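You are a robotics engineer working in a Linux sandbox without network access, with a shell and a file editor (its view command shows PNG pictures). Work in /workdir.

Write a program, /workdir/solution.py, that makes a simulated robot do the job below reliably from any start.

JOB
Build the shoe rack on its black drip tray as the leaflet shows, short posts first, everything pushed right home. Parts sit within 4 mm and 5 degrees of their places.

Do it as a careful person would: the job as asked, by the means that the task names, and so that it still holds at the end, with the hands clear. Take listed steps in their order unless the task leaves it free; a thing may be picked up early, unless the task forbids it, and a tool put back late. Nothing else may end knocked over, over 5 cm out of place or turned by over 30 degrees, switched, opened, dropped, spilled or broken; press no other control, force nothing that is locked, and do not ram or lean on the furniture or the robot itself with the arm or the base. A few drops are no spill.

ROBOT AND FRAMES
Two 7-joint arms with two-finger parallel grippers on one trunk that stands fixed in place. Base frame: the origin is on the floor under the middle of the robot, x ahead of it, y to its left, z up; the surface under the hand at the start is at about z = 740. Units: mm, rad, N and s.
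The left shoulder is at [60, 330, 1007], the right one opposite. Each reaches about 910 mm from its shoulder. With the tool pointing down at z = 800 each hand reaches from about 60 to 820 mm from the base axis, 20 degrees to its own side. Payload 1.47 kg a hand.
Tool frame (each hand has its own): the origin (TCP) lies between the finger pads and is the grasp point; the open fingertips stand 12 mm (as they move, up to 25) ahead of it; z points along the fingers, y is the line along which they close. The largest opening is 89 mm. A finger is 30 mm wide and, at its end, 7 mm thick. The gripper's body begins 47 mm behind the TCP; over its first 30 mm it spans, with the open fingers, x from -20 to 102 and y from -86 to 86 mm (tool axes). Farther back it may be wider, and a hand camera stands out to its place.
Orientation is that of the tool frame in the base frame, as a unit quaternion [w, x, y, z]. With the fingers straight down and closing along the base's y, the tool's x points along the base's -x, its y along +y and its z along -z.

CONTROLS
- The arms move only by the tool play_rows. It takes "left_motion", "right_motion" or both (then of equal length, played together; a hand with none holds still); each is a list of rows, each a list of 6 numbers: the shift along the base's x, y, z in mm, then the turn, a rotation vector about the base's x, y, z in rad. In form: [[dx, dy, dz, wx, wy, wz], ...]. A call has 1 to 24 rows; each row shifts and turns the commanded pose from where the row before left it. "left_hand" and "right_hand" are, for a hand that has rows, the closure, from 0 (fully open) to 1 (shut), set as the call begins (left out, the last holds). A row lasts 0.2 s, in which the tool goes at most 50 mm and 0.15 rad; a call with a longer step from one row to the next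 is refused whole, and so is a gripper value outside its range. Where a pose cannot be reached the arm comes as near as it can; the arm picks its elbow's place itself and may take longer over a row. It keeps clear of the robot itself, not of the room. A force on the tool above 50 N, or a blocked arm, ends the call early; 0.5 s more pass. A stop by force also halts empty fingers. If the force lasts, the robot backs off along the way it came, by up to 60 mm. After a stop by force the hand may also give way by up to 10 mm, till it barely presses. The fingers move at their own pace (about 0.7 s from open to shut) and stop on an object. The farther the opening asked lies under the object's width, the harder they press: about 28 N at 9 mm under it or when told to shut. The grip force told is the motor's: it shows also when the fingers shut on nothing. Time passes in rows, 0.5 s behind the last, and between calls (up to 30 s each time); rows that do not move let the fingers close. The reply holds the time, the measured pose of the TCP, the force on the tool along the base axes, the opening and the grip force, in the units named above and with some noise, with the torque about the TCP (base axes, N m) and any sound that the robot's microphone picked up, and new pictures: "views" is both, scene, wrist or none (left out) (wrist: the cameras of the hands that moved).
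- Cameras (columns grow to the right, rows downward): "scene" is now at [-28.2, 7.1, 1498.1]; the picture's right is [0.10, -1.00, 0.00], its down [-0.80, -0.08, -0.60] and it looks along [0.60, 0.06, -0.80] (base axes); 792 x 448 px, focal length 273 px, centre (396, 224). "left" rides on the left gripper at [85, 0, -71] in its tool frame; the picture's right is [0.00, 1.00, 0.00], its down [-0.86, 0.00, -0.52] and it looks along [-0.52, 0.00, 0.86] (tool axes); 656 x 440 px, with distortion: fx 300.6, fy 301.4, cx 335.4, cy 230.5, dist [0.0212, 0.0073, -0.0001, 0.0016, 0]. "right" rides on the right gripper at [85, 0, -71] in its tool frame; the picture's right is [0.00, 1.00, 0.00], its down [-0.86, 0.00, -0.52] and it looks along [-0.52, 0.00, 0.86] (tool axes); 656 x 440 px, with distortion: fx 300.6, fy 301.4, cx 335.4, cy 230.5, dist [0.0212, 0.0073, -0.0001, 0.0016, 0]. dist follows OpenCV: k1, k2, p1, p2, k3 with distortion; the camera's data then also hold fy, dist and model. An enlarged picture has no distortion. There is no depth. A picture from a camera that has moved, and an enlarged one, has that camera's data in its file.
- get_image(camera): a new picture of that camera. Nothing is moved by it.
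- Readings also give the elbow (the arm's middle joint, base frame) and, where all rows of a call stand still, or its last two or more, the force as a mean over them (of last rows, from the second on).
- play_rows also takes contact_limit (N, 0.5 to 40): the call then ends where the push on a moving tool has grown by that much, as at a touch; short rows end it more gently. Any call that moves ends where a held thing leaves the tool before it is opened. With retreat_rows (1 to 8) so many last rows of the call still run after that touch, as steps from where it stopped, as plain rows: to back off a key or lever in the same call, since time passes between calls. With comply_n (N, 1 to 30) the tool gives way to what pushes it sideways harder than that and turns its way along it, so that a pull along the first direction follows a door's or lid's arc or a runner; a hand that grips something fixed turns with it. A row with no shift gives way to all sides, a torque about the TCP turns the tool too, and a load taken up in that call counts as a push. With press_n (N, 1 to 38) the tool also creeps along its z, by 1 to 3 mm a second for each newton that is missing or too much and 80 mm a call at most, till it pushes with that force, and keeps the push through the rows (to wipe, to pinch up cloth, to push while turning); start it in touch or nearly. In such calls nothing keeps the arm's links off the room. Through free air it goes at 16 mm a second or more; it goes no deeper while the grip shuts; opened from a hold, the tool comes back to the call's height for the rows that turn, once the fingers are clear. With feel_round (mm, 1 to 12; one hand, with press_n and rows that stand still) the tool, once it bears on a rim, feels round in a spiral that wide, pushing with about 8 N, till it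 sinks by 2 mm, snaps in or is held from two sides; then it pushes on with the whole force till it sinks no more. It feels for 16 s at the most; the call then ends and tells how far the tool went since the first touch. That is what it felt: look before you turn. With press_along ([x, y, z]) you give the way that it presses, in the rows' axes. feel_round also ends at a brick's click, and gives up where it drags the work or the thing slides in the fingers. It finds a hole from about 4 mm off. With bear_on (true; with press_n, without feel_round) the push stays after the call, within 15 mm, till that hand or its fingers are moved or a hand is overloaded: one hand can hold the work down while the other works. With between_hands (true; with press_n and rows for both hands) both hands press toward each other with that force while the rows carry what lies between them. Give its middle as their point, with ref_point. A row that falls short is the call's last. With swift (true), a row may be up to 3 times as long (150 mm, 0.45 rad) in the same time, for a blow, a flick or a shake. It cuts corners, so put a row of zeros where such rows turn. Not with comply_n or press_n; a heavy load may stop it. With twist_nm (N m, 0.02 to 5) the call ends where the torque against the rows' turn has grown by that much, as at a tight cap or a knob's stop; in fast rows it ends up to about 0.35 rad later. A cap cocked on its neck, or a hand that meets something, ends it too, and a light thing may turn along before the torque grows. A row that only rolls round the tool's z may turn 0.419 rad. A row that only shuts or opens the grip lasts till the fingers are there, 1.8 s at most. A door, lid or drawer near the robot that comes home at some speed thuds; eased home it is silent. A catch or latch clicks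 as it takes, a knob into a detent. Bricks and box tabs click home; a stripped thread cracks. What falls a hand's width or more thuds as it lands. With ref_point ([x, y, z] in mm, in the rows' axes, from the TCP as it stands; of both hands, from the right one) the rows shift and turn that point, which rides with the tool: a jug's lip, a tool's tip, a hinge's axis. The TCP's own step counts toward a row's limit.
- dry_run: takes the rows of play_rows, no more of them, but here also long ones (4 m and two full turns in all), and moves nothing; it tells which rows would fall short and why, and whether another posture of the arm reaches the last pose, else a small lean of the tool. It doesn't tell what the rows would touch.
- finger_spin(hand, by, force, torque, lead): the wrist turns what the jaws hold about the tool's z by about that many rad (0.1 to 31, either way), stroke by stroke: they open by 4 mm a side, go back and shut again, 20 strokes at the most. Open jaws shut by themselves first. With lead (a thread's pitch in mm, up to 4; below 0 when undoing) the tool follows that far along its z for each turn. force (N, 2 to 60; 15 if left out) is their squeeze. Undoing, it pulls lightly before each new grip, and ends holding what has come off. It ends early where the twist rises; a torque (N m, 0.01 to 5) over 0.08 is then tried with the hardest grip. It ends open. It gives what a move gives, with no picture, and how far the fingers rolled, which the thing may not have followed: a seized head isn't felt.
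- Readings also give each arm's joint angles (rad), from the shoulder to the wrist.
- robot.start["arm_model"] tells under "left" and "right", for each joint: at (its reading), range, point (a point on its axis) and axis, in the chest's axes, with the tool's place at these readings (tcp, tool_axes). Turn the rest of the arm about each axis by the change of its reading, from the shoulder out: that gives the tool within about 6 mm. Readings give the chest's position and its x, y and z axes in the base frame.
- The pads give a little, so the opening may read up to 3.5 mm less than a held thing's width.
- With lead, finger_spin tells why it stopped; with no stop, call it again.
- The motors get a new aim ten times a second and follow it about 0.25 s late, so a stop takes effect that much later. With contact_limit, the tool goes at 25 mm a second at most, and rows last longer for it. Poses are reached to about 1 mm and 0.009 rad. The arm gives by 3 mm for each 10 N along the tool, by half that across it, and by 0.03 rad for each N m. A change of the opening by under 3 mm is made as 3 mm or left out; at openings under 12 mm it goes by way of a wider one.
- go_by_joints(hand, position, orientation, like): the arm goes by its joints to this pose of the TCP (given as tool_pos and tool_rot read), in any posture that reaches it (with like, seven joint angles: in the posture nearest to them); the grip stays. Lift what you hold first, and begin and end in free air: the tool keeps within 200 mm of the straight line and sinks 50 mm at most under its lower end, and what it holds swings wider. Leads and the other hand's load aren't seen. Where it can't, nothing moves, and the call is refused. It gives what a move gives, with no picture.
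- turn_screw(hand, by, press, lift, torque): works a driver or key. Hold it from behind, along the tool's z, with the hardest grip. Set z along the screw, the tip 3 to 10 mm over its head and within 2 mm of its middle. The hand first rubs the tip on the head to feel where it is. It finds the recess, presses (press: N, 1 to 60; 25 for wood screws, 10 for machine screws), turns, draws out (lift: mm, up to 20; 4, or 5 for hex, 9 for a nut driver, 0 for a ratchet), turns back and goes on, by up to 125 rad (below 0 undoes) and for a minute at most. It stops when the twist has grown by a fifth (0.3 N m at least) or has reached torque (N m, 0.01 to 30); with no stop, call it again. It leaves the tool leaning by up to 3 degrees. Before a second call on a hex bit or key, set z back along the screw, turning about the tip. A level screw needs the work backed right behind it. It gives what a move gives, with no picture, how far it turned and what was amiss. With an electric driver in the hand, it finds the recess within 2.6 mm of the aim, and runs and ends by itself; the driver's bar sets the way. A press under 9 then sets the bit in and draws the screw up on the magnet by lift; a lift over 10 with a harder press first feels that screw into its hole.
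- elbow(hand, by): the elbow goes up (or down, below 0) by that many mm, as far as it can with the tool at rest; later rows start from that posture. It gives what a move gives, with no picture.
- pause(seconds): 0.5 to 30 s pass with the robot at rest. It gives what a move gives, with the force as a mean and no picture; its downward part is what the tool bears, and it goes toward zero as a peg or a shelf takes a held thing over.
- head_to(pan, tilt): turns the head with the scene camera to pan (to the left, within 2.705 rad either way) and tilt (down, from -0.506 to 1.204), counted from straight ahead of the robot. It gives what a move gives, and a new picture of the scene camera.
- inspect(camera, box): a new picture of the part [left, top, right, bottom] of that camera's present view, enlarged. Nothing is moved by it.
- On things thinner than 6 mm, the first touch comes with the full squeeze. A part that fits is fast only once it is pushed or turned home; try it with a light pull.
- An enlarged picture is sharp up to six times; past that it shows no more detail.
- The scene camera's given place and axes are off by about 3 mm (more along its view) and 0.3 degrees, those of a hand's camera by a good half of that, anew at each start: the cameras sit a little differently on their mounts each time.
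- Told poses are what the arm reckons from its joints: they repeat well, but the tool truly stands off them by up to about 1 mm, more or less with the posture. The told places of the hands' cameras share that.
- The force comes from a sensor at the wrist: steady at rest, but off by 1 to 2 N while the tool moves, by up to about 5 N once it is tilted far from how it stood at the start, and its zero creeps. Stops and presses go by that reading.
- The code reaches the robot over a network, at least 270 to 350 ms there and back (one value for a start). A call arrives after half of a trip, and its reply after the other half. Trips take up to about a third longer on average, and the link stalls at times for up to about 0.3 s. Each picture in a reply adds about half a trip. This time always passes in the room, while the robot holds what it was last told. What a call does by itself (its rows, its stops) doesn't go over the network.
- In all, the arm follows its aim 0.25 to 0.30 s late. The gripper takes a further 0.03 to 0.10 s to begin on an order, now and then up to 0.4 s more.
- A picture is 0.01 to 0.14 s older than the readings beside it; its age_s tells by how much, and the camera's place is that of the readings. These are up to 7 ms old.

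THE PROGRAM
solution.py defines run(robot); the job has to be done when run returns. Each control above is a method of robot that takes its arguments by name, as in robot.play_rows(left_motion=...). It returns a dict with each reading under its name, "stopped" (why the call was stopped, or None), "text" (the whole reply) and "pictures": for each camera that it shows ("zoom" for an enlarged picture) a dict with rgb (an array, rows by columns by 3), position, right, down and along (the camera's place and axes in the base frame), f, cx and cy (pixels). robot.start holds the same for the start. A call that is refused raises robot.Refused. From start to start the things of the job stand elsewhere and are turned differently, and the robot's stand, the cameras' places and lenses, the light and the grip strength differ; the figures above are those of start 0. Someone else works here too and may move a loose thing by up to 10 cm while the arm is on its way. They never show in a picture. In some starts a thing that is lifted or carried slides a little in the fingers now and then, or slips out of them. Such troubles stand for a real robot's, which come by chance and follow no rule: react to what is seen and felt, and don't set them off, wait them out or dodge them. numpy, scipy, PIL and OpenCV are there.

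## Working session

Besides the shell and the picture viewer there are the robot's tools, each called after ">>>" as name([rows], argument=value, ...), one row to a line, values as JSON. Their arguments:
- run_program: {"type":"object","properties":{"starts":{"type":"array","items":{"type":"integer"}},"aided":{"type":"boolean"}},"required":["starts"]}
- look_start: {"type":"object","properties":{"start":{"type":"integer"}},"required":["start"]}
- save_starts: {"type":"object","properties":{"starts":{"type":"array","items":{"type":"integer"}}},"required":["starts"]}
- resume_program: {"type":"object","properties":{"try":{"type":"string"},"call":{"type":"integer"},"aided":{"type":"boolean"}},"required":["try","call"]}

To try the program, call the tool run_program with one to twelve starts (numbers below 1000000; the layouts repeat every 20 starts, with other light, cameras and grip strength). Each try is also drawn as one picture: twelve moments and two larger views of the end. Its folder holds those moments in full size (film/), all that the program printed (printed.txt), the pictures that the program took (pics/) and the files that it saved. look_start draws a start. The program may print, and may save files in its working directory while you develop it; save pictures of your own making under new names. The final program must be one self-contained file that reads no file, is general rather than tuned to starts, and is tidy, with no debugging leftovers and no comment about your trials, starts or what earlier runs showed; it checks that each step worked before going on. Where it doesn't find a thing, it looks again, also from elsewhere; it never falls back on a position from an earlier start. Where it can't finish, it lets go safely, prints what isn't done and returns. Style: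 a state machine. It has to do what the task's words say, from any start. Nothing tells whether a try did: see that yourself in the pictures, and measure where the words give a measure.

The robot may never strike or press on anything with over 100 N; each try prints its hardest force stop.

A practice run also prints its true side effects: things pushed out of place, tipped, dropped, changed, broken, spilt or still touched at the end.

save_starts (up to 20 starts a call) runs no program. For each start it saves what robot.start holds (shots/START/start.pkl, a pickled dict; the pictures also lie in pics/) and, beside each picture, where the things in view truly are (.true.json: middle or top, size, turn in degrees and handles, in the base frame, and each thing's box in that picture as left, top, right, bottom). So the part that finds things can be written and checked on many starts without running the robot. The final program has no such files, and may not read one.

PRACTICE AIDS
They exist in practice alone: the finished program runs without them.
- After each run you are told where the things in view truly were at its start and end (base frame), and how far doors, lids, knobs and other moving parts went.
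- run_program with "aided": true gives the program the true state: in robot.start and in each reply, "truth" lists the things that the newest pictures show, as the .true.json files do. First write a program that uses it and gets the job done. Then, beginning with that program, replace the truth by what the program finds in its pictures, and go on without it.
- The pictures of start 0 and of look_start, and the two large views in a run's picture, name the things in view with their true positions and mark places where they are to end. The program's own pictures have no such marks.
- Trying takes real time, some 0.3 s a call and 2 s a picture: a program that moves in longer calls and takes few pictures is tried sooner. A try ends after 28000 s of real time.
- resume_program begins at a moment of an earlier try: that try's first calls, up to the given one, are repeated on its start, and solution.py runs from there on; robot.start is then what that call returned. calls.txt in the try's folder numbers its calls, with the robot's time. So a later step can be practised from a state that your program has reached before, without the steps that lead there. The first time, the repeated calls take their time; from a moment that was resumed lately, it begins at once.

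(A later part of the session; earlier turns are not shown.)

```bash
cd /workdir && cat src/e_job.py
```

```text
# ---------------------------------------------------------------------------------- the job

class State(enum.Enum):
    SURVEY = "survey"
    CALIBRATE = "calibrate"
    COUNT_POSTS = "count_posts"
    PLAN = "plan"
    FETCH = "fetch"
    AIM = "aim"
    SEAT = "seat"
    CHECK = "check"
    STRAIGHTEN = "straighten"
    NUDGE = "nudge"
    STAND_UP = "stand_up"
    PUT_BACK = "put_back"
    SET_ASIDE = "set_aside"
    FINISH = "finish"
    DONE = "done"


@dataclass
class Move:
    """One part's way from where it is to a slot or, with no slot, to a handier place."""

    cost: float
    hand: Hand
    hold: Hold
    part: Part
    take: Spin
    goal: Part
    put: Spin
    slot: Slot = None
    entry: Part = None      # where the seats really stand
    pinch: float = 0.0      # how much too close together they stand


class Builder:
    MOST_TROUBLES = 14
    MOST_NUDGES = 3
    JOINT_DEPTH = 20
    TABLE_TOP = (500, 0, 0, 900, 1500, 0, TABLE)
    # Where each hand stops for the survey: x, y toward its own side, and two tilts.
    STATIONS = {"left": ((400, 480, 5, 44), (490, 290, 44, 5), (420, 80, 5, 44)),
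                "right": ((420, 400, 5, 44), (490, 150, 44, 5))}

    def __init__(self, robot):
        self.todo = list(all_slots())
        self.built, self.loose, self.bystanders = [], [], []
        self.doubted = []       # places where a close look did not show what the map did
        self.hands = [Hand(robot, name, self.bystanders) for name in ("left", "right")]
        self.tray = self.holder = self.map = self.move = None
        self.troubles = self.nudges = 0
        self.upright = False
        self.failures = Counter()

    def run(self):
        state = State.SURVEY
        while state is not State.DONE:
            try:
                state = getattr(self, state.value)()
            except Trouble as trouble:
                print(f"{state.value}: {trouble}")
                state = self.recover(state, trouble)

    def recover(self, failed, trouble):
        """The state to go on with after trouble."""
        self.troubles += 1
        move = self.move
        if move is not None:
            self.failures[move.hand, type(move.part), move.hold.flip, move.hold.tilt] += 1
            if failed is State.FETCH and isinstance(trouble, Unseen):
                self.doubted.append(move.part.middle)
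            if move.hand.load is not None and failed is not State.PUT_BACK:
                return State.PUT_BACK
        if any(hand.load is not None for hand in self.hands):
            return State.SET_ASIDE
        return State.DONE if failed is State.FINISH else self.fresh_start()

    def fresh_start(self):
        return State.SURVEY if self.troubles < self.MOST_TROUBLES else State.FINISH

    def kit(self, ahead=0):
        """The things of the job as they stand now, or once so many more slots are filled."""
        placed = [slot.part(self.tray) for slot in self.built + self.todo[:ahead]]
        return [self.tray, self.holder, *self.loose, *placed]

    def solids(self, things=None):
        """All that stands in the way."""
        things = (things or self.kit()) + self.bystanders
        return np.vstack([self.TABLE_TOP, *(thing.solids() for thing in things)])

    def clear_hands(self):
        for hand in sorted(self.hands, key=lambda hand: hand.pose[2]):
            hand.go_home(None if self.tray is None else self.solids())

    def take_up(self, move):
        """Makes this the present move, with the other hand out of the way."""
        if move is None:
            raise Trouble("neither hand reaches the top of the rack")
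        if self.move is None or self.move.hand is not move.hand:
            self.clear_hands()
        self.move = move

    # Finding things.

    def survey(self):
        """Maps the table with both wrist cameras, each time from slightly other places."""
        self.move = None
        self.clear_hands()
        shift = 25 * np.array([np.sin(2.4 * self.troubles), np.sin(1.3 * self.troubles)])
        pictures = []
        for hand in self.hands:
            for x, y, *tilts in self.STATIONS[hand.name]:
                for tilt in tilts:
                    hand.glide([[x + shift[0], hand.side * y + shift[1], hand.home[2], 0, tilt, 0]])
                    pictures.append(hand.picture())
            hand.glide([hand.home])
        self.map = Survey(pictures)
        self.hands[0].wall = self.map.left_edge + 60
        tray, holder = self.map.tray(), self.map.holder()
        if tray is None or holder is None:
            raise Trouble("the tray or the post holder is not to be seen")
        if self.tray is not None and abs(wrap(tray.yaw - self.tray.yaw)) > 90:
            tray.yaw += 180
        if self.tray is None or tray.distance(self.tray) > 9:
            self.tray = tray
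        self.holder = holder
        self.bystanders[:] = self.map.bystanders(tray)
        wanted, self.loose = Counter(slot.kind for slot in self.todo), []
        rails = [rail for rail in self.map.rails(Rail)
                 if all(np.linalg.norm(rail.middle - place) > 15 for place in self.doubted)]
        rails += [rail for rail in self.map.rails(FallenRail) if all(map(rail.apart_from, rails))]
        for kind, parts in ((Rail, rails), (Tube, self.map.tubes())):
            self.loose += itertools.islice(filter(tray.apart_from, parts), wanted[kind])
        if any(issubclass(slot.kind, Post) for slot in self.todo):
            self.loose += holder.posts(LongPost)
        return State.CALIBRATE

    def calibrate(self):
        for hand in self.hands:
            if hand.mount_error is None:
                self.clear_hands()
                socket = min(self.tray.marks(), key=lambda mark: np.linalg.norm(
                    mark.point[:2] - (520, 150 * hand.side)))
                hand.calibrate(socket, self.solids())
        return State.COUNT_POSTS

    def count_posts(self):
        """Looks which holes of the holder have a long post, a short one or none."""
        if any(issubclass(slot.kind, Post) for slot in self.todo):
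            self.clear_hands()
            hand, solids, found = self.hands[0], self.solids(), []
            for posts in zip(self.holder.posts(LongPost), self.holder.posts(ShortPost)):
                top = posts[0].marks()[0].point
                picture = hand.close_up(top, np.r_[top, 0, 20, 0], solids, span=55)
                for post in posts:
                    mark = post.marks()[0]
                    point = picture.find(mark, 14)
                    if point is not None:
                        post.follow([mark.point], [point])
                        found.append(post)
                        break
            self.loose = [part for part in self.loose if not isinstance(part, Post)] + found
        return State.PLAN

    def look(self, marks, work, spare=False):
        """Where close looks show the marks; if one can be spared, None stands for it."""
        solids, seen = self.solids(), []
        for mark in marks:
            try:
                seen.append(self.move.hand.sight(mark, work, solids)[1])
            except Unseen:
                if not spare or any(point is None for point in seen):
                    raise
                seen.append(None)
        return seen

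    @staticmethod
    def pin_down(thing, marks, seen, tolerance):
        """Corrects a thing's place by where the marks that go with it are seen."""
        pairs = [(mark.point, point) for mark, point in zip(marks, seen) if point is not None]
        if thing.follow(*zip(*pairs)) > tolerance:
            raise Trouble(f"what is seen does not fit the {thing.name}")

    # Planning.

    def grips(self, site, ahead=0):
        """For each hand and hold that suits a part at this site: its cost and the best spin."""
        others = [thing for thing in self.kit(ahead) if thing is not site]
        highest = max(thing.solids()[:, 6].max() for thing in others)
        ceiling = highest + Hand.MARGIN + site.half_height - site.middle[2]
        solids = self.solids(others)
        solids = solids[beside(site.middle, solids) < 550]
        balls = gripper_balls(site.opening)
        best = {}
        for hold in site.holds:
            poses = np.array([site.stance(hold, spin) for spin in site.spins])
            taste = ((hold.tilt - 25) / 35) ** 2 + abs(hold.offset) / 60 + np.abs(poses[:, 5]) / 50
            for hand in self.hands:
                costs = taste + np.maximum(hand.strain(poses),
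                                           hand.strain(poses + max(ceiling, 40) * RISE))
                costs += max(-hand.side * site.middle[1], 0) / 150
                costs += 2 * self.failures[hand, type(site), hold.flip, hold.tilt]
                for index in np.argsort(costs):
                    least = best.get((hand, hold), (np.inf,))[0]
                    if costs[index] >= least:
                        break
                    body = hand.body(poses[[index]], balls)
                    gap = min(clearance(body, solids), -hand.overhang(body)[0])
                    elbow_room = clearance(hand.forearm(poses[[index]], 300), solids)
                    cost = costs[index] + max(9 - gap, 0) / 3 + max(80 - elbow_room, 0) / 20
                    if gap > 1.5 and cost < least:
                        best[hand, hold] = cost, site.spins[index]
        return best

    @staticmethod
    def best_move(part, takes, goal, puts):
        moves = (Move(takes[key][0] + puts[key][0], *key, part, takes[key][1], goal, puts[key][1])
                 for key in takes if key in puts)
        return min(moves, key=lambda move: move.cost, default=None)

    def plan(self):
        """Chooses the part for the next slot, leaving suitable ones for the later slots."""
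        if not self.todo:
            return State.STRAIGHTEN
        self.move = None
        kind, goal = self.todo[0].kind, self.todo[0].part(self.tray)
        for part in self.loose:
            if kind is Rail and type(part) is FallenRail:
                grips = self.grips(part)
                self.move = self.best_move(part, grips, part, grips)
                if self.move is not None:
                    return State.FETCH
        parts = [part for part in self.loose if type(part) is kind]
        aheads = [ahead for ahead, slot in enumerate(self.todo) if slot.kind is kind][:len(parts)]
        costs = np.array([self.effort(parts, ahead) for ahead in aheads])

        def total(index):
            later = np.delete(costs[1:], index, axis=1)
            return 1.5 * costs[0, index] + later[linear_sum_assignment(later)].sum()

        for index in sorted(range(len(parts)), key=total):
            part, takes, puts = parts[index], self.grips(parts[index]), self.grips(goal)
            self.move = self.best_move(part, takes, goal, puts)
            if self.move is not None:
                self.move.slot = self.todo[0]
            self.move = self.move or self.detour(part, takes, goal, puts)
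            if self.move is not None:
                return State.FETCH
        raise Trouble(f"no {kind.name} is to be seen that a hand can bring to its place")

    def effort(self, parts, ahead):
        """What it would cost to bring each part to a slot that lies so far ahead."""
        goal, costs = self.todo[ahead].part(self.tray), []
        puts = self.grips(goal, ahead)
        for part in parts:
            takes = self.grips(part, ahead)
            move = self.best_move(part, takes, goal, puts)
            costs.append(move.cost if move else 20 + min(takes.values(), default=[40])[0])
        return costs

    def detour(self, part, takes, goal, puts):
        """A move to a free spot on the table from which the part can go on to the goal."""
        kind, solids, options = type(part), self.solids()[1:], []
        spots = [kind((x, y, TABLE + kind.half_height), yaw) for x in range(300, 800, 40)
                 for y in range(-500, 700, 40) for yaw in range(0, 360, 30)]
        spots.sort(key=lambda spot: np.linalg.norm(spot.middle[:2] - (450, 200)))
        for spot in spots if takes and puts else ():
            outline = spot.at(np.array(kind.balls)[:, :3])
            if self.map.room(outline) < 40 or beside(outline, solids).min() < 40:
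                continue
            grips = self.grips(spot)
            move = self.best_move(part, takes, spot, grips)
            onward = self.best_move(spot, grips, goal, puts)
            if move and onward:
                options.append((move.cost + onward.cost, move))
            if len(options) > 25:
                break
        return min(options, key=lambda option: option[0], default=(0, None))[1]

    # Handling.

    def grasp(self):
        """Closes the fingers on the part, and notes just where they have it."""
        hand, part, hold = self.move.hand, self.move.part, self.move.hold._replace(sag=0)
        pose = part.stance(hold, self.move.take)
        hand.open_to(part.opening)
        hand.line_up(pose, self.solids())
        if hand.lower(pose[2], 6) and hand.pose[2] > pose[2] + 3:
            raise Trouble(f"the fingers met something above the {part.name}")
        hand.open_to(0)
        if abs(hand.opening - part.width) > 3:
            hand.open_to(part.opening)
            raise Trouble(f"the fingers did not close on the {part.name}")
        miss = yawed((hand.pose - pose)[:3], -pose[3])[0]
        self.move.hold = hold._replace(offset=hold.offset + miss)

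    def fetch(self):
        move, part = self.move, self.move.part
        self.clear_hands()
        if part.marks():
            seen = self.look(part.marks(), part.stance(move.hold, move.take))
            self.pin_down(part, part.marks(), seen, 2.5)
        self.grasp()
        move.hand.load = part.load(move.hand.pose)
        self.loose.remove(part)
        move.hand.rise(self.solids())
        if isinstance(part, Post):
            self.note_slide()
        return State.STAND_UP if isinstance(part, FallenRail) else State.AIM

    def note_slide(self):
        """Looks how far at the least the lifted post has slid in the fingers, and allows for it."""
        move, hand, post = self.move, self.move.hand, self.move.part
        cap = post.marks()[0].point + (hand.pose - post.stance(move.hold, move.take))[:3]
        picture = hand.picture()
        slide = max(range(0, 46, 2), key=lambda slide: picture.votes(
            Mark(cap - slide * UP, hand.pose[3], HELD_CAP), 1.6, 0.4).max())
        move.hold = move.hold._replace(sag=max(slide - 6, 0))
        hand.load = post.load(post.stance(move.hold, move.take))

    def aim(self):
        """Measures the seats with the part in hand."""
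        move, slot = self.move, self.move.slot
        move.entry = move.goal
        if slot is not None:
            marks = slot.marks(self.tray)
            spare = len(marks) > 2 or (len(marks) == 2 and self.tray.measured)
            seen = self.look(marks, move.goal.stance(move.hold, move.put), spare)
            if not (slot.sways and self.tray.measured):
                self.pin_down(self.tray, marks, seen, 7 if slot.sways else 4)
                self.tray.measured = True
            move.goal = slot.part(self.tray)
            move.entry, move.pinch = slot.entry(self.tray, seen)
        return State.SEAT

    def set_down(self, place, spin):
        """Lowers the held part, and works it in if it sticks; returns whether it is in."""
        hand, pose = self.move.hand, place.stance(self.move.hold, spin)
        hand.line_up(pose, self.solids())
        hand.lower(pose[2] - 1)
        # A part that has slid down in the fingers lands early, be it in its seat or on the rim.
        early = hand.pose[2] - pose[2]
        slide = max(early if early < self.JOINT_DEPTH - 6 else early - self.JOINT_DEPTH, 0)
        for search in ({"circle": 0}, {"circle": 1.5}, {"circle": 3}, {"feel_round": 4}):
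            if hand.pose[2] < pose[2] + slide + place.proud:
                return True
            hand.press(8, **search)
        return hand.pose[2] < pose[2] + slide + place.proud

    def lay_in(self, tube, spin):
        """Dips one end of the tube into the rail that leans in more, and pushes that rail out
        till the other end can come down too; returns whether it is in."""
        hand, pose = self.move.hand, tube.stance(self.move.hold, spin)
        side = 1 if yawed(self.move.goal.middle - tube.middle, -tube.yaw)[0] > 0 else -1
        shift = max(self.move.pinch / 2 + 2.5, 1)
        dipped = tube.swung(pose, -side * (shift + 1), 15.5, side * 3.6)
        hand.line_up(dipped, self.solids())
        hand.lower(dipped[2])
        for push in side * (shift + np.array([0, 3, 6])):
            pushed = tube.swung(pose, push, 15.5, side * 3.6)
            hand.glide([at_height(hand.pose, pushed[2]), pushed])
            hand.ease(tube.swung(pose, push, -1, 0))
            if hand.pose[2] < pose[2] + tube.proud:
                return True
        return False

    def let_go(self):
        self.move.hand.load = None
        self.move.hand.open_to(self.move.part.opening)

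    def seat(self):
        """Puts the part in, draws it and whatever carries it square, and pushes it home."""
        move, hand = self.move, self.move.hand
        insert = self.lay_in if move.slot and move.slot.kind is Tube else self.set_down
        if not insert(move.entry, move.put):
            raise Trouble(f"the {move.part.name} does not go into its seat")
        pose = move.goal.stance(move.hold, move.put)
        askew = np.abs(wrap(hand.pose - pose) * [1, 1, 0, 2, 0, 0]).max() > 1.3
        if askew and not isinstance(move.part, Post):
            hand.step_over(pose)
        hand.press(move.part.push)
        self.let_go()
        if move.slot is None:
            self.loose.append(move.goal)
            return State.PLAN
        self.built.append(self.todo.pop(0))
        return State.CHECK

    def check(self):
        """Looks whether the part is there and right home. One that stands proud is taken again."""
        move, part, solids = self.move, self.move.goal, self.solids()
        move.hand.rise(solids)
        work, offsets = part.stance(move.hold, move.put), []
        for mark in part.marks():
            with contextlib.suppress(Unseen):
                offsets.append(move.hand.locate(mark, work, solids, part.slants) - mark.point)
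        if offsets and np.max(offsets, 0)[2] < 3.5:
            print(f"{move.slot.label}: in place")
            return State.PLAN
        self.todo.insert(0, self.built.pop())
        if not offsets:
            raise Trouble(f"the {move.slot.label} is not to be seen in its place")
        print(f"{move.slot.label}: not right home")
        move.part, move.take = type(part)(part.middle + np.mean(offsets, 0), part.yaw), move.put
        self.loose.append(move.part)
        self.troubles += 1
        return State.FETCH if self.troubles < self.MOST_TROUBLES else State.FINISH

    def straighten(self):
        """Looks whether the top rails stand over their places, and draws back one that leans."""
        rails = [slot.part(self.tray) for slot in self.built if slot.kind is Rail and slot.sways]
        for rail in rails:
            moves = [self.find_sleeve(Sleeve(rail.at((x, 0, 0)), rail.yaw)) for x in (-98, 98)]
            if np.linalg.norm(sum(move.part.middle - move.goal.middle for move in moves) / 2) > 3.2:
                self.nudges += 1
                if self.nudges > self.MOST_NUDGES:
                    return State.FINISH
                self.take_up(max(moves, key=lambda move: move.part.distance(move.goal)))
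                return State.NUDGE
        self.upright = True
        return State.FINISH

    def find_sleeve(self, goal):
        """The move that would bring a sleeve from where it is seen to its place."""
        grips = self.grips(goal)
        self.take_up(self.best_move(copy.deepcopy(goal), grips, goal, grips))
        seen = self.look(goal.marks(), goal.stance(self.move.hold, self.move.put))
        self.pin_down(self.move.part, goal.marks(), seen, 1)
        return self.move

    def nudge(self):
        move = self.move
        self.grasp()
        move.hand.glide([move.goal.stance(move.hold, move.put)])
        self.let_go()
        move.hand.rise(self.solids())
        return State.STRAIGHTEN

    def stand_up(self):
        """The other hand takes the fallen rail by one end, turns it upright and gives it back."""
        hand, solids = self.move.hand, self.solids()
        helper = self.hands[hand is self.hands[0]]
        rail = FallenRail((400, 100 * hand.side, 1200), -55 * hand.side)
        meeting = rail.stance(self.move.hold, Spin(0, 0))
        standby = meeting - (*yawed((160, 0, 0), rail.yaw), 0, 0, 0)
        self.doubted.clear()
        hand.travel(standby, solids)
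        helper.travel(np.r_[rail.at((106, 0, 0)), rail.yaw + 180, 90, 0], solids)
        try:
            if hand.ease(meeting):
                raise Trouble("the rail met the other hand")
            helper.take_over(hand, rail, 44)
            hand.glide([meeting + 60 * RISE, np.r_[rail.at((-38, 0, 70)), rail.yaw, 30, 0]])
            rail = self.turn_up(rail, helper)
            meeting = rail.stance(self.move.hold, Spin(0, 0))
            hand.glide([meeting + 60 * RISE])
            hand.lower(meeting[2], 6)
            hand.take_over(helper, rail, rail.width)
        finally:
            hand.glide([at_height(standby, hand.pose[2])])
            helper.roll_to(0)
            helper.go_home(solids)
        return State.PUT_BACK

    def turn_up(self, rail, helper):
        """Rolls the rail to the side on which its cradles open upward; returns where it is then."""
        options = []
        for roll in (90, -90):
            helper.roll_to(roll)
            picture = self.move.hand.zoom(rail.middle, 50)
            for droop, flip in itertools.product(range(-12, 13, 2), (0, 180)):
                guess = FallenRail(rail.at((98, 0, 0) - yawed((98, 0, 0), droop)), rail.yaw + droop)
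                mouth = Mark(guess.at(yawed((0, -5, 14), flip)), guess.yaw + flip, CRADLE)
                options.append((picture.votes(mouth, 7, 0.25).max(), roll, guess))
        _, roll, rail = max(options, key=lambda option: option[0])
        helper.roll_to(roll)
        return rail

    def put_back(self):
        self.set_down(self.move.part, self.move.take)
        self.let_go()
        self.loose.append(self.move.part)
        return self.fresh_start()

    def set_aside(self):
        """Lowers a part that cannot be put back onto whatever is under it."""
        hand = next(hand for hand in self.hands if hand.load is not None)
        try:
            hand.lower(TABLE, 3)
        finally:
            hand.load = None
            hand.open_to(hand.opening + 12)
        return self.fresh_start()

    def finish(self):
        undone = [slot.label for slot in self.todo] + ["top tier upright"] * (not self.upright)
        print("Not done: " + ", ".join(undone) if undone else "The rack is built.")
        self.clear_hands()
        return State.DONE


def run(robot):
    Builder(robot).run()
```

```bash
cd /workdir && cat src/a_geometry.py src/b_parts.py
```

```text
"""Builds the two-tier shoe rack on its drip tray, in the leaflet's order.

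The wrist cameras map the table and are calibrated on the tray's sockets. A state machine then
takes one part after another: plan, fetch, aim, seat, check. Units: mm, degrees, N.

A pose is the six numbers x, y, z, heading, tilt, roll. With no angles the fingers point down and
the camera is on the far side; tilt swings the fingers toward the heading, and roll turns the tool
about the heading. A solid is an upright prism over a rounded box: x, y, yaw, half length, half
width, corner radius, top.
"""
import contextlib
import copy
import enum
import functools
import itertools
from collections import Counter, namedtuple
from dataclasses import dataclass

import cv2
import numpy as np
from scipy.optimize import least_squares, linear_sum_assignment
from scipy.spatial.transform import Rotation

TABLE = 740.0
UP = np.array([0.0, 0.0, 1.0])
RISE = np.array([0.0, 0.0, 1.0, 0.0, 0.0, 0.0])
FINGERS_DOWN = np.diag([1.0, -1.0, -1.0])
FULL_OPENING = 89.0


class Trouble(Exception):
    """A step did not work out."""


class Unseen(Trouble):
    """A mark could not be seen where it was expected."""


# ---------------------------------------------------------------------------------- geometry

def unit(vectors):
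    return vectors / np.linalg.norm(vectors, axis=-1, keepdims=True)


def wrap(angle):
    return (angle + 180) % 360 - 180


def yawed(points, yaw):
    return Rotation.from_euler("z", yaw, degrees=True).apply(np.array(points, float))


def attitude(poses):
    """Rotation matrices of the tool for one pose or a list of poses."""
    angles = np.asarray(poses, float)[..., [3, 5, 4]] * [1, 1, -1]
    return Rotation.from_euler("ZXY", angles, degrees=True).as_matrix() @ FINGERS_DOWN


def pose_of(position, matrix):
    heading, roll, nod = Rotation.from_matrix(matrix @ FINGERS_DOWN).as_euler("ZXY", degrees=True)
    return np.array([*position, heading, -nod, roll])


def at_height(pose, z):
    return pose + (z - pose[2]) * RISE


def carried(balls, poses):
    """Where balls (x, y, z, radius in the tool frame) are at each of the poses."""
    centres = poses[:, None, :3] + balls[:, :3] @ attitude(poses).transpose(0, 2, 1)
    return np.dstack([centres, np.broadcast_to(balls[:, 3], centres.shape[:2])])


def box_balls(low, high, spacing):
    """Small balls that cover the faces of a box."""
    lines = [np.linspace(a, b, int(np.ceil((b - a) / spacing)) + 1) for a, b in zip(low, high)]
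    return [(*point, spacing / 8) for point in itertools.product(*lines)
            if any(value in ends for value, ends in zip(point, zip(low, high)))]


def beside(points, solids):
    """Horizontal distance of each point from each solid, below zero inside."""
    dx, dy = points[..., 0, None] - solids[:, 0], points[..., 1, None] - solids[:, 1]
    cos, sin = np.cos(np.radians(solids[:, 2])), np.sin(np.radians(solids[:, 2]))
    along = np.maximum(np.abs(dx * cos + dy * sin) - solids[:, 3], 0)
    across = np.maximum(np.abs(dy * cos - dx * sin) - solids[:, 4], 0)
    return np.hypot(along, across) - solids[:, 5]


def clearance(balls, solids):
    """The smallest gap between the balls and the solids."""
    aside = np.maximum(beside(balls, solids), 0)
    above = np.maximum(balls[..., 2, None] - solids[:, 6], 0)
    return (np.hypot(aside, above) - balls[..., 3, None]).min()


def lift_needed(balls, solids, margin):
    """How far the balls must rise to pass over the solids with this margin."""
    reach = balls[..., 3, None] + margin
    aside = np.maximum(beside(balls, solids), 0)
    lift = solids[:, 6] + np.sqrt(np.maximum(reach**2 - aside**2, 0)) - balls[..., 2, None]
    return lift.max(where=aside < reach, initial=-np.inf)


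def crossing(rays, z):
    """The point nearest to the rays (origin, direction); at height z where they leave that open."""
    pulls = [(np.eye(3) - np.outer(way, way), origin) for origin, way in rays]
    pulls.append((0.002 * np.outer(UP, UP), z * UP))
    return np.linalg.solve(sum(pull for pull, _ in pulls), sum(pull @ to for pull, to in pulls))


# ---------------------------------------------------------------------------------- parts

# Edges that a camera can pin down: points, the directions in which it gets brighter there, the
# colour channels that show them best, the slant of view from which an edge hides its dark side,
# and whether glare may swap bright and dark.
Pattern = namedtuple("Pattern", "points brighter channels hiding_slant glossy",
                     defaults=[np.inf, False])
Mark = namedtuple("Mark", "point yaw pattern")
# How a part lies in the fingers, and a way to turn the hand round the part that leaves it so.
Hold = namedtuple("Hold", "flip tilt offset sag", defaults=[0])
Spin = namedtuple("Spin", "turn roll")


def arcs(*edges):
    """Concentric edges, each a radius, a height, +1 if brighter outside, else -1, and angles."""
    edges = np.array([yawed([(radius, 0, z), (sign, 0, 0)], angle)
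                      for radius, z, sign, angles in edges for angle in angles])
    return Pattern(edges[:, 0], edges[:, 1], [2])


def cradle_mouth():
    """A cradle on its web, with the inner edges of its walls, which only show from above."""
    walls = [(x, y, 0, 1, 0, 0) for x in (-11.4, -8.4, -7.6, 7.6, 8.4, 11.4) for y in range(6, 22, 2)]
    web = [(x, y, 0, 0, 1, 0) for x in (-20, -16, 16, 20) for y in (-4, 4)]
    return Pattern(*np.hsplit(np.array(walls + web), 2), [2], glossy=True)


def tube_end():
    """The outline of a lying tube's black cap: against the steel, at its face and its sides."""
    edges = [(-3.8, 8 * np.sin(a), 8 * np.cos(a), -1, 0) for a in np.linspace(-0.9, 0.9, 28)]
    edges += [(0.3, y, 0, 1, 0) for y in np.linspace(-5.5, 5.5, 16)]
    edges += [(x, side * y, 0, out, side * 0.9) for side in (-1, 1)
              for x, y, out in np.linspace((-3.2, 7.9, -0.1), (-0.8, 7.2, 0.6), 10)]
    edges = np.array(edges)
    return Pattern(edges[:, :3], unit(np.c_[edges[:, 3:], 0 * edges[:, 0]]), [0, 1, 2])


ROUND = np.arange(0, 360, 7.5)
RING = arcs((10.25, 0, 1, ROUND), (12.5, 0, -1, ROUND))
CAP = arcs((6.5, 0, -1, ROUND))._replace(hiding_slant=0.26)
HELD_CAP = arcs((6.5, 0, -1, ROUND[::3]), (7.9, -4, 1, range(-55, 56, 5)),
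                (7.5, -1, 1, range(125, 236, 5)))._replace(channels=[0, 1, 2])
TUBE_END = tube_end()
CRADLE = cradle_mouth()


class Thing:
    """Something that stands level at a place. Its shape and marks are in its own frame."""

    name = ""
    shape = ()          # x, y, half length, half width, corner radius, top
    own_marks = ()

    def __init__(self, middle, yaw=0.0):
        self.middle = np.array(middle, float)
        self.yaw = float(yaw)

    def at(self, points):
        return self.middle + yawed(points, self.yaw)

    def solids(self):
        return np.array([(*self.at((x, y, 0))[:2], self.yaw, *size, self.middle[2] + top)
                         for x, y, *size, top in self.shape])

    def marks(self):
        return [Mark(self.at(m.point), self.yaw + m.yaw, m.pattern) for m in self.own_marks]

    def apart_from(self, other):
        return beside(other.middle, self.solids()).min() > 0

    def distance(self, other):
        """How far its marks lie from those of the other at the most."""
        return max(np.linalg.norm(a.point - b.point) for a, b in zip(self.marks(), other.marks()))

    def follow(self, expected, seen):
        """Shifts and turns this thing as the points have moved; returns the worst misfit."""
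        old, new = (np.array(points)[:, :2] @ [1, 1j] for points in (expected, seen))
        turn = np.angle(np.vdot(old - old.mean(), new - new.mean())) if len(old) > 1 else 0.0
        moved = (np.append(old, self.middle[:2] @ [1, 1j]) - old.mean()) * np.exp(1j * turn)
        moved += new.mean()
        self.middle[:2] = moved[-1].real, moved[-1].imag
        self.yaw += np.degrees(turn)
        return np.abs(moved[:-1] - new).max()


class Tray(Thing):
    name = "tray"
    measured = False    # from close by
    corners = ((98, -160), (98, 160), (-98, -160), (-98, 160))
    shape = ((0, 0, 105, 167, 15, 14), *((x, y, 0, 0, 12.5, 28) for x, y in corners))
    own_marks = tuple(Mark((x, y, 28), 0, RING) for x, y in corners)


class Holder(Thing):
    """The wooden bar in which the posts stand."""

    name = "post holder"
    shape = ((0, 0, 184, 21, 1, 28),)

    def posts(self, kind):
        """A post of this kind in each hole."""
        return [kind(self.at((44.5 * (hole - 3.5), 0, kind.half_height))) for hole in range(8)]


class Leaflet(Thing):
    """The card that leans back on its stand. Its place is the middle of its lower edge."""

    name = "leaflet"
    shape = tuple((95 + x / 2, 0, 95 - x / 2, 208, 1, 2 * x + 32) for x in range(0, 135, 15))


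class Spool(Thing):
    name = "spool of thread"
    shape = ((0, 0, 0, 0, 30, 110),)


class Part(Thing):
    """A thing that the fingers take across its own y."""

    width = 16          # between the pads
    opening = 28        # of the fingers as they come and go
    half_height = 0     # from its middle to its underside
    push = 14           # that sends it home
    proud = 5.5         # if the hand stays this much too high, the part has not gone in
    slants = (-0.2, 0.2)    # of the views that show whether it is home
    tip_height = 0      # of the lowest corner of the fingertips over its middle
    grip_line = 0       # own y of the middle between the pads
    holds = ()
    spins = (Spin(0, 0),)
    balls = ()

    def stance(self, hold, spin):
        """The pose of the tool that has this part in this hold."""
        pose = np.array([0, 0, 0, self.yaw + hold.flip + spin.turn, hold.tilt, spin.roll], float)
        tilt = np.radians(hold.tilt)
        depth = self.tip_height + hold.sag + 16.5 * np.cos(tilt) + 16 * abs(np.sin(tilt))
        grip = attitude(pose * [0, 0, 0, 1, 0, 1]) @ [hold.offset, 0, -depth]
        pose[:3] = self.at((0, self.grip_line, 0)) + grip - 8 * attitude(pose)[:, 2]
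        return pose

    def load(self, pose):
        """Its balls in the frame of the tool that holds it at this pose."""
        balls = np.array(self.balls, float)
        balls[:, :3] = (self.at(balls[:, :3]) - pose[:3]) @ attitude(pose)
        return balls


class Post(Part):
    proud = 11
    holds = tuple(Hold(0, tilt, 0) for tilt in (0, 12, 22, 32, 42))
    spins = tuple(Spin(turn, 0) for turn in range(0, 360, 15))


class ShortPost(Post):
    name = "short post"
    half_height, tip_height = 35, -1
    shape = ((0, 0, 0, 0, 8, 35),)
    own_marks = (Mark((0, 0, 35), 0, CAP),)
    balls = tuple((0, 0, z, 8) for z in np.linspace(-27, 27, 7))


class LongPost(Post):
    name = "long post"
    half_height, tip_height = 75, 28
    shape = ((0, 0, 0, 0, 8, 75),)
    own_marks = (Mark((0, 0, 75), 0, CAP),)
    balls = tuple((0, 0, z, 8) for z in np.linspace(-67, 67, 15))


class Rail(Part):
    """Its cradles face its own y. The fingers take it across the web and one cradle."""

    name = "side rail"
    width, opening, half_height, tip_height, grip_line = 26, 33, 22, -12, 9
    shape = ((0, 0, 88, 3, 1, 14), *((x, 0, 0, 0, 12.5, 22) for x in (-98, 98)),
             *((x, 12, 10.5, 9, 1, 14) for x in (-60, 0, 60)))
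    own_marks = tuple(Mark((x, 0, 22), 0, RING) for x in (-98, 98))
    holds = tuple(Hold(flip, tilt, offset) for flip in (0, 180) for tilt in (-12, 0, 12, 25, 37)
                  for offset in (0, -60, 60) if tilt < 30 or offset >= 0)
    balls = (*((x, 0, z, 13) for x in (-98, 98) for z in (-10, 10)),
             *((x, 6, 0, 17) for x in range(-75, 76, 15)))


class FallenRail(Part):
    """A rail on its face or on its back. The fingers take it across the edges of its web."""

    name = "fallen side rail"
    width, opening, half_height, tip_height = 27, 42, 17, -14.5
    shape = ((0, 0, 87, 13, 1, 17), *((x, 0, 11, 21, 1, 17) for x in (-98, 98)))
    holds = tuple(Hold(0, tilt, 0) for tilt in (0, 12, 25))
    spins = (Spin(0, 0), Spin(180, 0))
    balls = tuple((x, y, 0, 18) for x in range(-98, 99, 14) for y in (-8, 8))


class Sleeve(Part):
    """The end of a rail, by which the top tier can be drawn upright."""

    name = "sleeve"
    width, opening, half_height, tip_height = 25, 42, 22, -2
    shape = ((0, 0, 0, 0, 12.5, 22),)
    own_marks = (Mark((0, 0, 22), 0, RING),)
    holds = Post.holds
    spins = tuple(Spin(turn, roll) for turn in (0, 180) for roll in (0, -12, 12))


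class Tube(Part):
    name = "shelf tube"
    opening, half_height, push, slants, tip_height = 34, 8, 5, (0,), -9
    shape = ((0, 0, 154, 7, 1, 8),)
    own_marks = (Mark((-155, 0, 0), 180, TUBE_END), Mark((155, 0, 0), 0, TUBE_END))
    holds = tuple(Hold(0, tilt, offset) for tilt in (0, 12, 25, 37) for offset in (0, -40))
    spins = tuple(Spin(turn, roll) for turn in (0, 180) for roll in (0, -12, 12, -24, 24, -36, 36))
    balls = tuple((x, 0, 0, 8) for x in np.linspace(-147, 147, 31))

    def swung(self, pose, shift, lift, dip):
        """Where the tool goes to shift this tube along itself, lift it and dip its front end."""
        turn = Rotation.from_rotvec(yawed((0, dip, 0), self.yaw), degrees=True).as_matrix()
        position = self.at((shift, 0, lift)) + turn @ (pose[:3] - self.middle)
        return pose_of(position, turn @ attitude(pose))


class Slot(namedtuple("Slot", "label kind place yaw seats sways")):
    """A part's place in the tray's frame, and the marks of what carries it there.

    The joints have play, so seats that stand on the long posts may sway off their places.
    """

    def part(self, tray):
        return self.kind(tray.at(self.place), tray.yaw + self.yaw)

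    def marks(self, tray):
        return [Mark(tray.at(m.point), 0, m.pattern) for m in self.seats]

    def entry(self, tray, seen):
        """Where the part has to go in, given where its seats are seen (None if not), and how much
        too close together they stand along it."""
        part, places = self.part(tray), np.array([mark.point for mark in self.marks(tray)])
        drifts = np.array([seen[k ^ 1] - places[k ^ 1] if point is None else point - places[k]
                           for k, point in enumerate(seen)])
        if self.kind is Tube:
            far = 0.5 + self.place[0] / 196
            places, drifts = ((1 - far) * both[::2] + far * both[1::2] for both in (places, drifts))
        part.follow(places, places + drifts)
        return part, yawed(drifts[0] - drifts[-1], -part.yaw)[0]


def all_slots():
    """The slots in the order of the leaflet's steps; within a step the far ones come first."""
    for tier, post, foot, rim in (("lower", ShortPost, 4, 28), ("upper", LongPost, 78, 98)):
        top, sways = foot + 2 * post.half_height, post is LongPost
        for x, y in Tray.corners:
            label = f"{'far' if x > 0 else 'near'} {'left' if y > 0 else 'right'} {post.name}"
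            socket = Mark((x, y, rim), 0, RING)
            yield Slot(label, post, (x, y, foot + post.half_height), 0, [socket], False)
        for side, y, yaw in (("right", -160, 0), ("left", 160, 180)):
            caps = [Mark((x, y, top), 0, CAP) for x in (-98, 98)]
            yield Slot(f"{tier} {side} rail", Rail, (0, y, top + 2), yaw, caps, sways)
        sleeves = [Mark((x, y, top + 24), 0, RING) for y in (-160, 160) for x in (-98, 98)]
        for row, x in (("far", 60), ("middle", 0), ("near", -60)):
            yield Slot(f"{tier} {row} tube", Tube, (x, 0, top + 6), 90, sleeves, sways)
```

```bash
cd /workdir && cat src/c_vision.py
```

```text
# ---------------------------------------------------------------------------------- vision

class Picture:
    def __init__(self, data):
        self.rgb = data["rgb"].astype(np.float32)
        self.eye = np.array(data["position"], float)
        self.axes = np.array([data["right"], data["down"], data["along"]], float)
        self.focal = np.array([data["f"], data.get("fy", data["f"])])
        self.centre = np.array([data["cx"], data["cy"]])
        self.distortion = np.zeros(5) if data.get("dist") is None else data["dist"]

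    def pixels(self, points):
        local = (points - self.eye) @ self.axes.T
        depth = np.maximum(local[..., 2], 1)
        x, y = np.clip(local[..., 0] / depth, -2, 2), np.clip(local[..., 1] / depth, -2, 2)
        k1, k2, p1, p2, k3 = self.distortion
        r2 = x * x + y * y
        gain = 1 + r2 * (k1 + r2 * (k2 + r2 * k3))
        bent = np.stack([x * gain + 2 * p1 * x * y + p2 * (r2 + 2 * x * x),
                         y * gain + 2 * p2 * x * y + p1 * (r2 + 2 * y * y)], -1)
        return (self.centre - 0.5 + self.focal * bent).astype(np.float32)

    def sample(self, image, points):
        """What an image of this picture's size shows at a grid of points; NaN outside it."""
        return cv2.remap(image, self.pixels(points), None, cv2.INTER_LINEAR, borderValue=np.nan)

    def votes(self, mark, search, step):
        """How well the mark's edges agree with the picture at each shift in its level plane."""
        line = np.arange(-search - 24, search + 24 + step / 2, step)
        grid = mark.point + np.stack(np.meshgrid(line, line, 0), -1)[:, :, 0]
        flat = self.sample(self.rgb[..., mark.pattern.channels].max(-1), grid)
        slope_y, slope_x = np.nan_to_num(np.gradient(
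            np.log(cv2.GaussianBlur(flat, (0, 0), 0.3 / step) + 20), step))
        sight = (mark.point - self.eye) / (mark.point[2] - self.eye[2])
        points, brighter = (yawed(vectors, mark.yaw) for vectors in mark.pattern[:2])
        points = (points - np.outer(points[:, 2], sight)) / step + len(line) // 2
        shown = brighter @ sight < mark.pattern.hiding_slant
        half = round(search / step)
        votes = np.zeros((2 * half + 1, 2 * half + 1), np.float32)
        for point, (x, y, _) in zip(points[shown], brighter[shown]):
            slope = sum(share * cv2.getRectSubPix(image, votes.shape, point[:2])
                        for share, image in ((x, slope_x), (y, slope_y)))
            vote = slope / (np.abs(slope) + 0.15)
            votes += (np.abs(vote) if mark.pattern.glossy else vote) / shown.sum()
        return votes

    def find(self, mark, search, step=0.2):
        """Where the mark lies in its level plane; None if nowhere."""
        votes, half = self.votes(mark, search, step), round(search / step)
        if votes.max() < 0.5:
            return None
        _, blobs = cv2.connectedComponents((votes > 0.8 * votes.max()).astype(np.uint8))
        weights = (votes - 0.8 * votes.max()) * (blobs == blobs.flat[votes.argmax()])
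        row, column = (np.indices(votes.shape) * weights).sum((1, 2)) / weights.sum()
        return mark.point + step * np.array([column - half, row - half, 0])


class Survey:
    """Maps of the table from several pictures: a place is filled if no picture sees through it."""

    CELL = 2.0
    GRID = np.stack(np.meshgrid(np.arange(160, 1000, CELL), np.arange(-750, 900, CELL), 0,
                                indexing="ij"), -1)[:, :, 0].astype(np.float32)
    FINGER_ROW = 270

    def __init__(self, pictures):
        self.views = [(picture, self.channels(picture)) for picture in pictures]
        bare = cv2.medianBlur((self.hull("grey", TABLE + 4) < 0.3).astype(np.uint8), 5)
        self.free = self.CELL * cv2.distanceTransform(bare, cv2.DIST_L2, 3)
        inner = (self.free > 15).astype(np.uint8)
        if not inner.any():
            raise Trouble("the table is not to be seen")
        self.table = cv2.fillConvexPoly(inner, cv2.convexHull(cv2.findNonZero(inner)), 1) > 0
        self.left_edge = self.GRID[self.table][:, 1].max() + 15

    def channels(self, picture):
        """How far each pixel is from the table's yellow, and how black, blue or wooden."""
        rgb = cv2.GaussianBlur(picture.rgb, (0, 0), 0.7)
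        rgb[self.FINGER_ROW:] = np.nan
        red, green, blue = np.moveaxis(rgb, -1, 0)
        total = red + green + blue + 30
        yellow = ((red + green) / 2 - blue) / total
        table = yellow > 0.8 * np.nanpercentile(yellow, 93)
        grey = np.clip(1 - yellow / max(np.median(yellow[table]), 0.15), 0, 1)
        dark = np.clip(2 - 2 * red / np.median(red[table]), 0, 1)
        blueness = np.clip(5 * (blue - red) / total, 0, 1)
        channels = {"grey": grey, "blue": blueness, "black": grey * dark * (1 - blueness**2),
                    "wood": np.clip(1.5 - 4 * np.abs(grey - 0.45), 0, 1) * (1 - dark)}
        return {name: image.astype(np.float32) for name, image in channels.items()}

    def layers(self, channel, z):
        return np.array([picture.sample(channels[channel], self.GRID + z * UP)
                         for picture, channels in self.views])

    def hull(self, channel, z):
        return np.nan_to_num(np.fmin.reduce(self.layers(channel, z)), nan=1.0)

    def mean(self, channel, z):
        layers = self.layers(channel, z)
        return np.nansum(layers, 0) / np.maximum(np.isfinite(layers).sum(0, np.float32), 1)

    def narrow(self, plan, width):
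        """Keeps what is narrower than this on a map."""
        disc = cv2.getStructuringElement(cv2.MORPH_ELLIPSE, (round(width / self.CELL) | 1,) * 2)
        return cv2.morphologyEx(plan, cv2.MORPH_TOPHAT, disc)

    def room(self, points):
        """How far the bare table reaches round all of these points."""
        cells = np.round((points[:, :2] - self.GRID[0, 0, :2]) / self.CELL).astype(int)
        return self.free[tuple(np.clip(cells, 0, np.array(self.free.shape) - 1).T)].min()

    def match(self, kind, z, plan, yaws, least):
        """Yields things of this kind whose outline stands out on the map, the clearest first."""
        span = max(abs(x) + length + width + radius
                   for x, _, length, width, radius, _ in kind.shape) + 14
        line = np.arange(-(span // self.CELL), span // self.CELL + 1) * self.CELL
        patch = np.stack(np.meshgrid(line, line, indexing="ij"), -1)
        best, best_yaw = np.zeros_like(plan), np.zeros_like(plan)
        for yaw in yaws:
            gap = beside(patch, kind((0, 0, 0), yaw).solids()).min(-1)
            inside, around = (gap < -0.5) * 1.0, ((gap > 2) & (gap < 12)) * 1.0
            kernel = inside / inside.sum() - around / around.sum()
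            score = cv2.filter2D(plan, -1, kernel, borderType=cv2.BORDER_REPLICATE)
            best_yaw[score > best] = yaw
            best = np.maximum(best, score)
        while best.max() > least:
            cell = np.unravel_index(best.argmax(), best.shape)
            thing = kind(self.GRID[cell] + z * UP, best_yaw[cell])
            best[beside(self.GRID, thing.solids()).min(-1) < 18] = 0
            yield thing

    def tray(self):
        plan = self.mean("black", TABLE + 10)
        return next(self.match(Tray, TABLE, plan, np.arange(-90, 90, 2), 0.4), None)

    def holder(self):
        plan = self.narrow(self.mean("wood", TABLE + 28), 80)
        return next(self.match(Holder, TABLE, plan, np.arange(-90, 90, 2), 0.3), None)

    def bystanders(self, tray):
        """The things on the table that are only in the way."""
        black = self.hull("black", TABLE + 4) * self.table
        pale = np.where(self.table, self.hull("grey", TABLE + 4) * (black < 0.5), 0.8)
        cards = self.match(Leaflet, TABLE, pale, np.arange(-30, 31, 2), 0.3)
        cards = (card for card in cards if card.middle[0] > tray.middle[0])
        spools = self.match(Spool, TABLE, self.narrow(black, 90), [0], 0.4)
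        return [*itertools.islice(cards, 1), *filter(tray.apart_from, spools)]

    def rails(self, kind):
        z = TABLE + kind.half_height
        plan = self.narrow(self.hull("grey", z), 60) * (self.mean("blue", z) > 0.3) * self.table
        return self.match(kind, z, plan, np.arange(0, 360, 3), 0.48)

    def tubes(self):
        blue = cv2.dilate(self.hull("blue", TABLE + 22), np.ones((7, 7))) > 0.3
        grey = np.ma.median(np.ma.masked_invalid(self.layers("grey", TABLE + 20)), 0).filled(1)
        plan = self.narrow(grey, 60) * ~blue * self.table
        return self.match(Tube, TABLE + 20, plan, np.arange(-90, 90, 1.5), 0.38)
```

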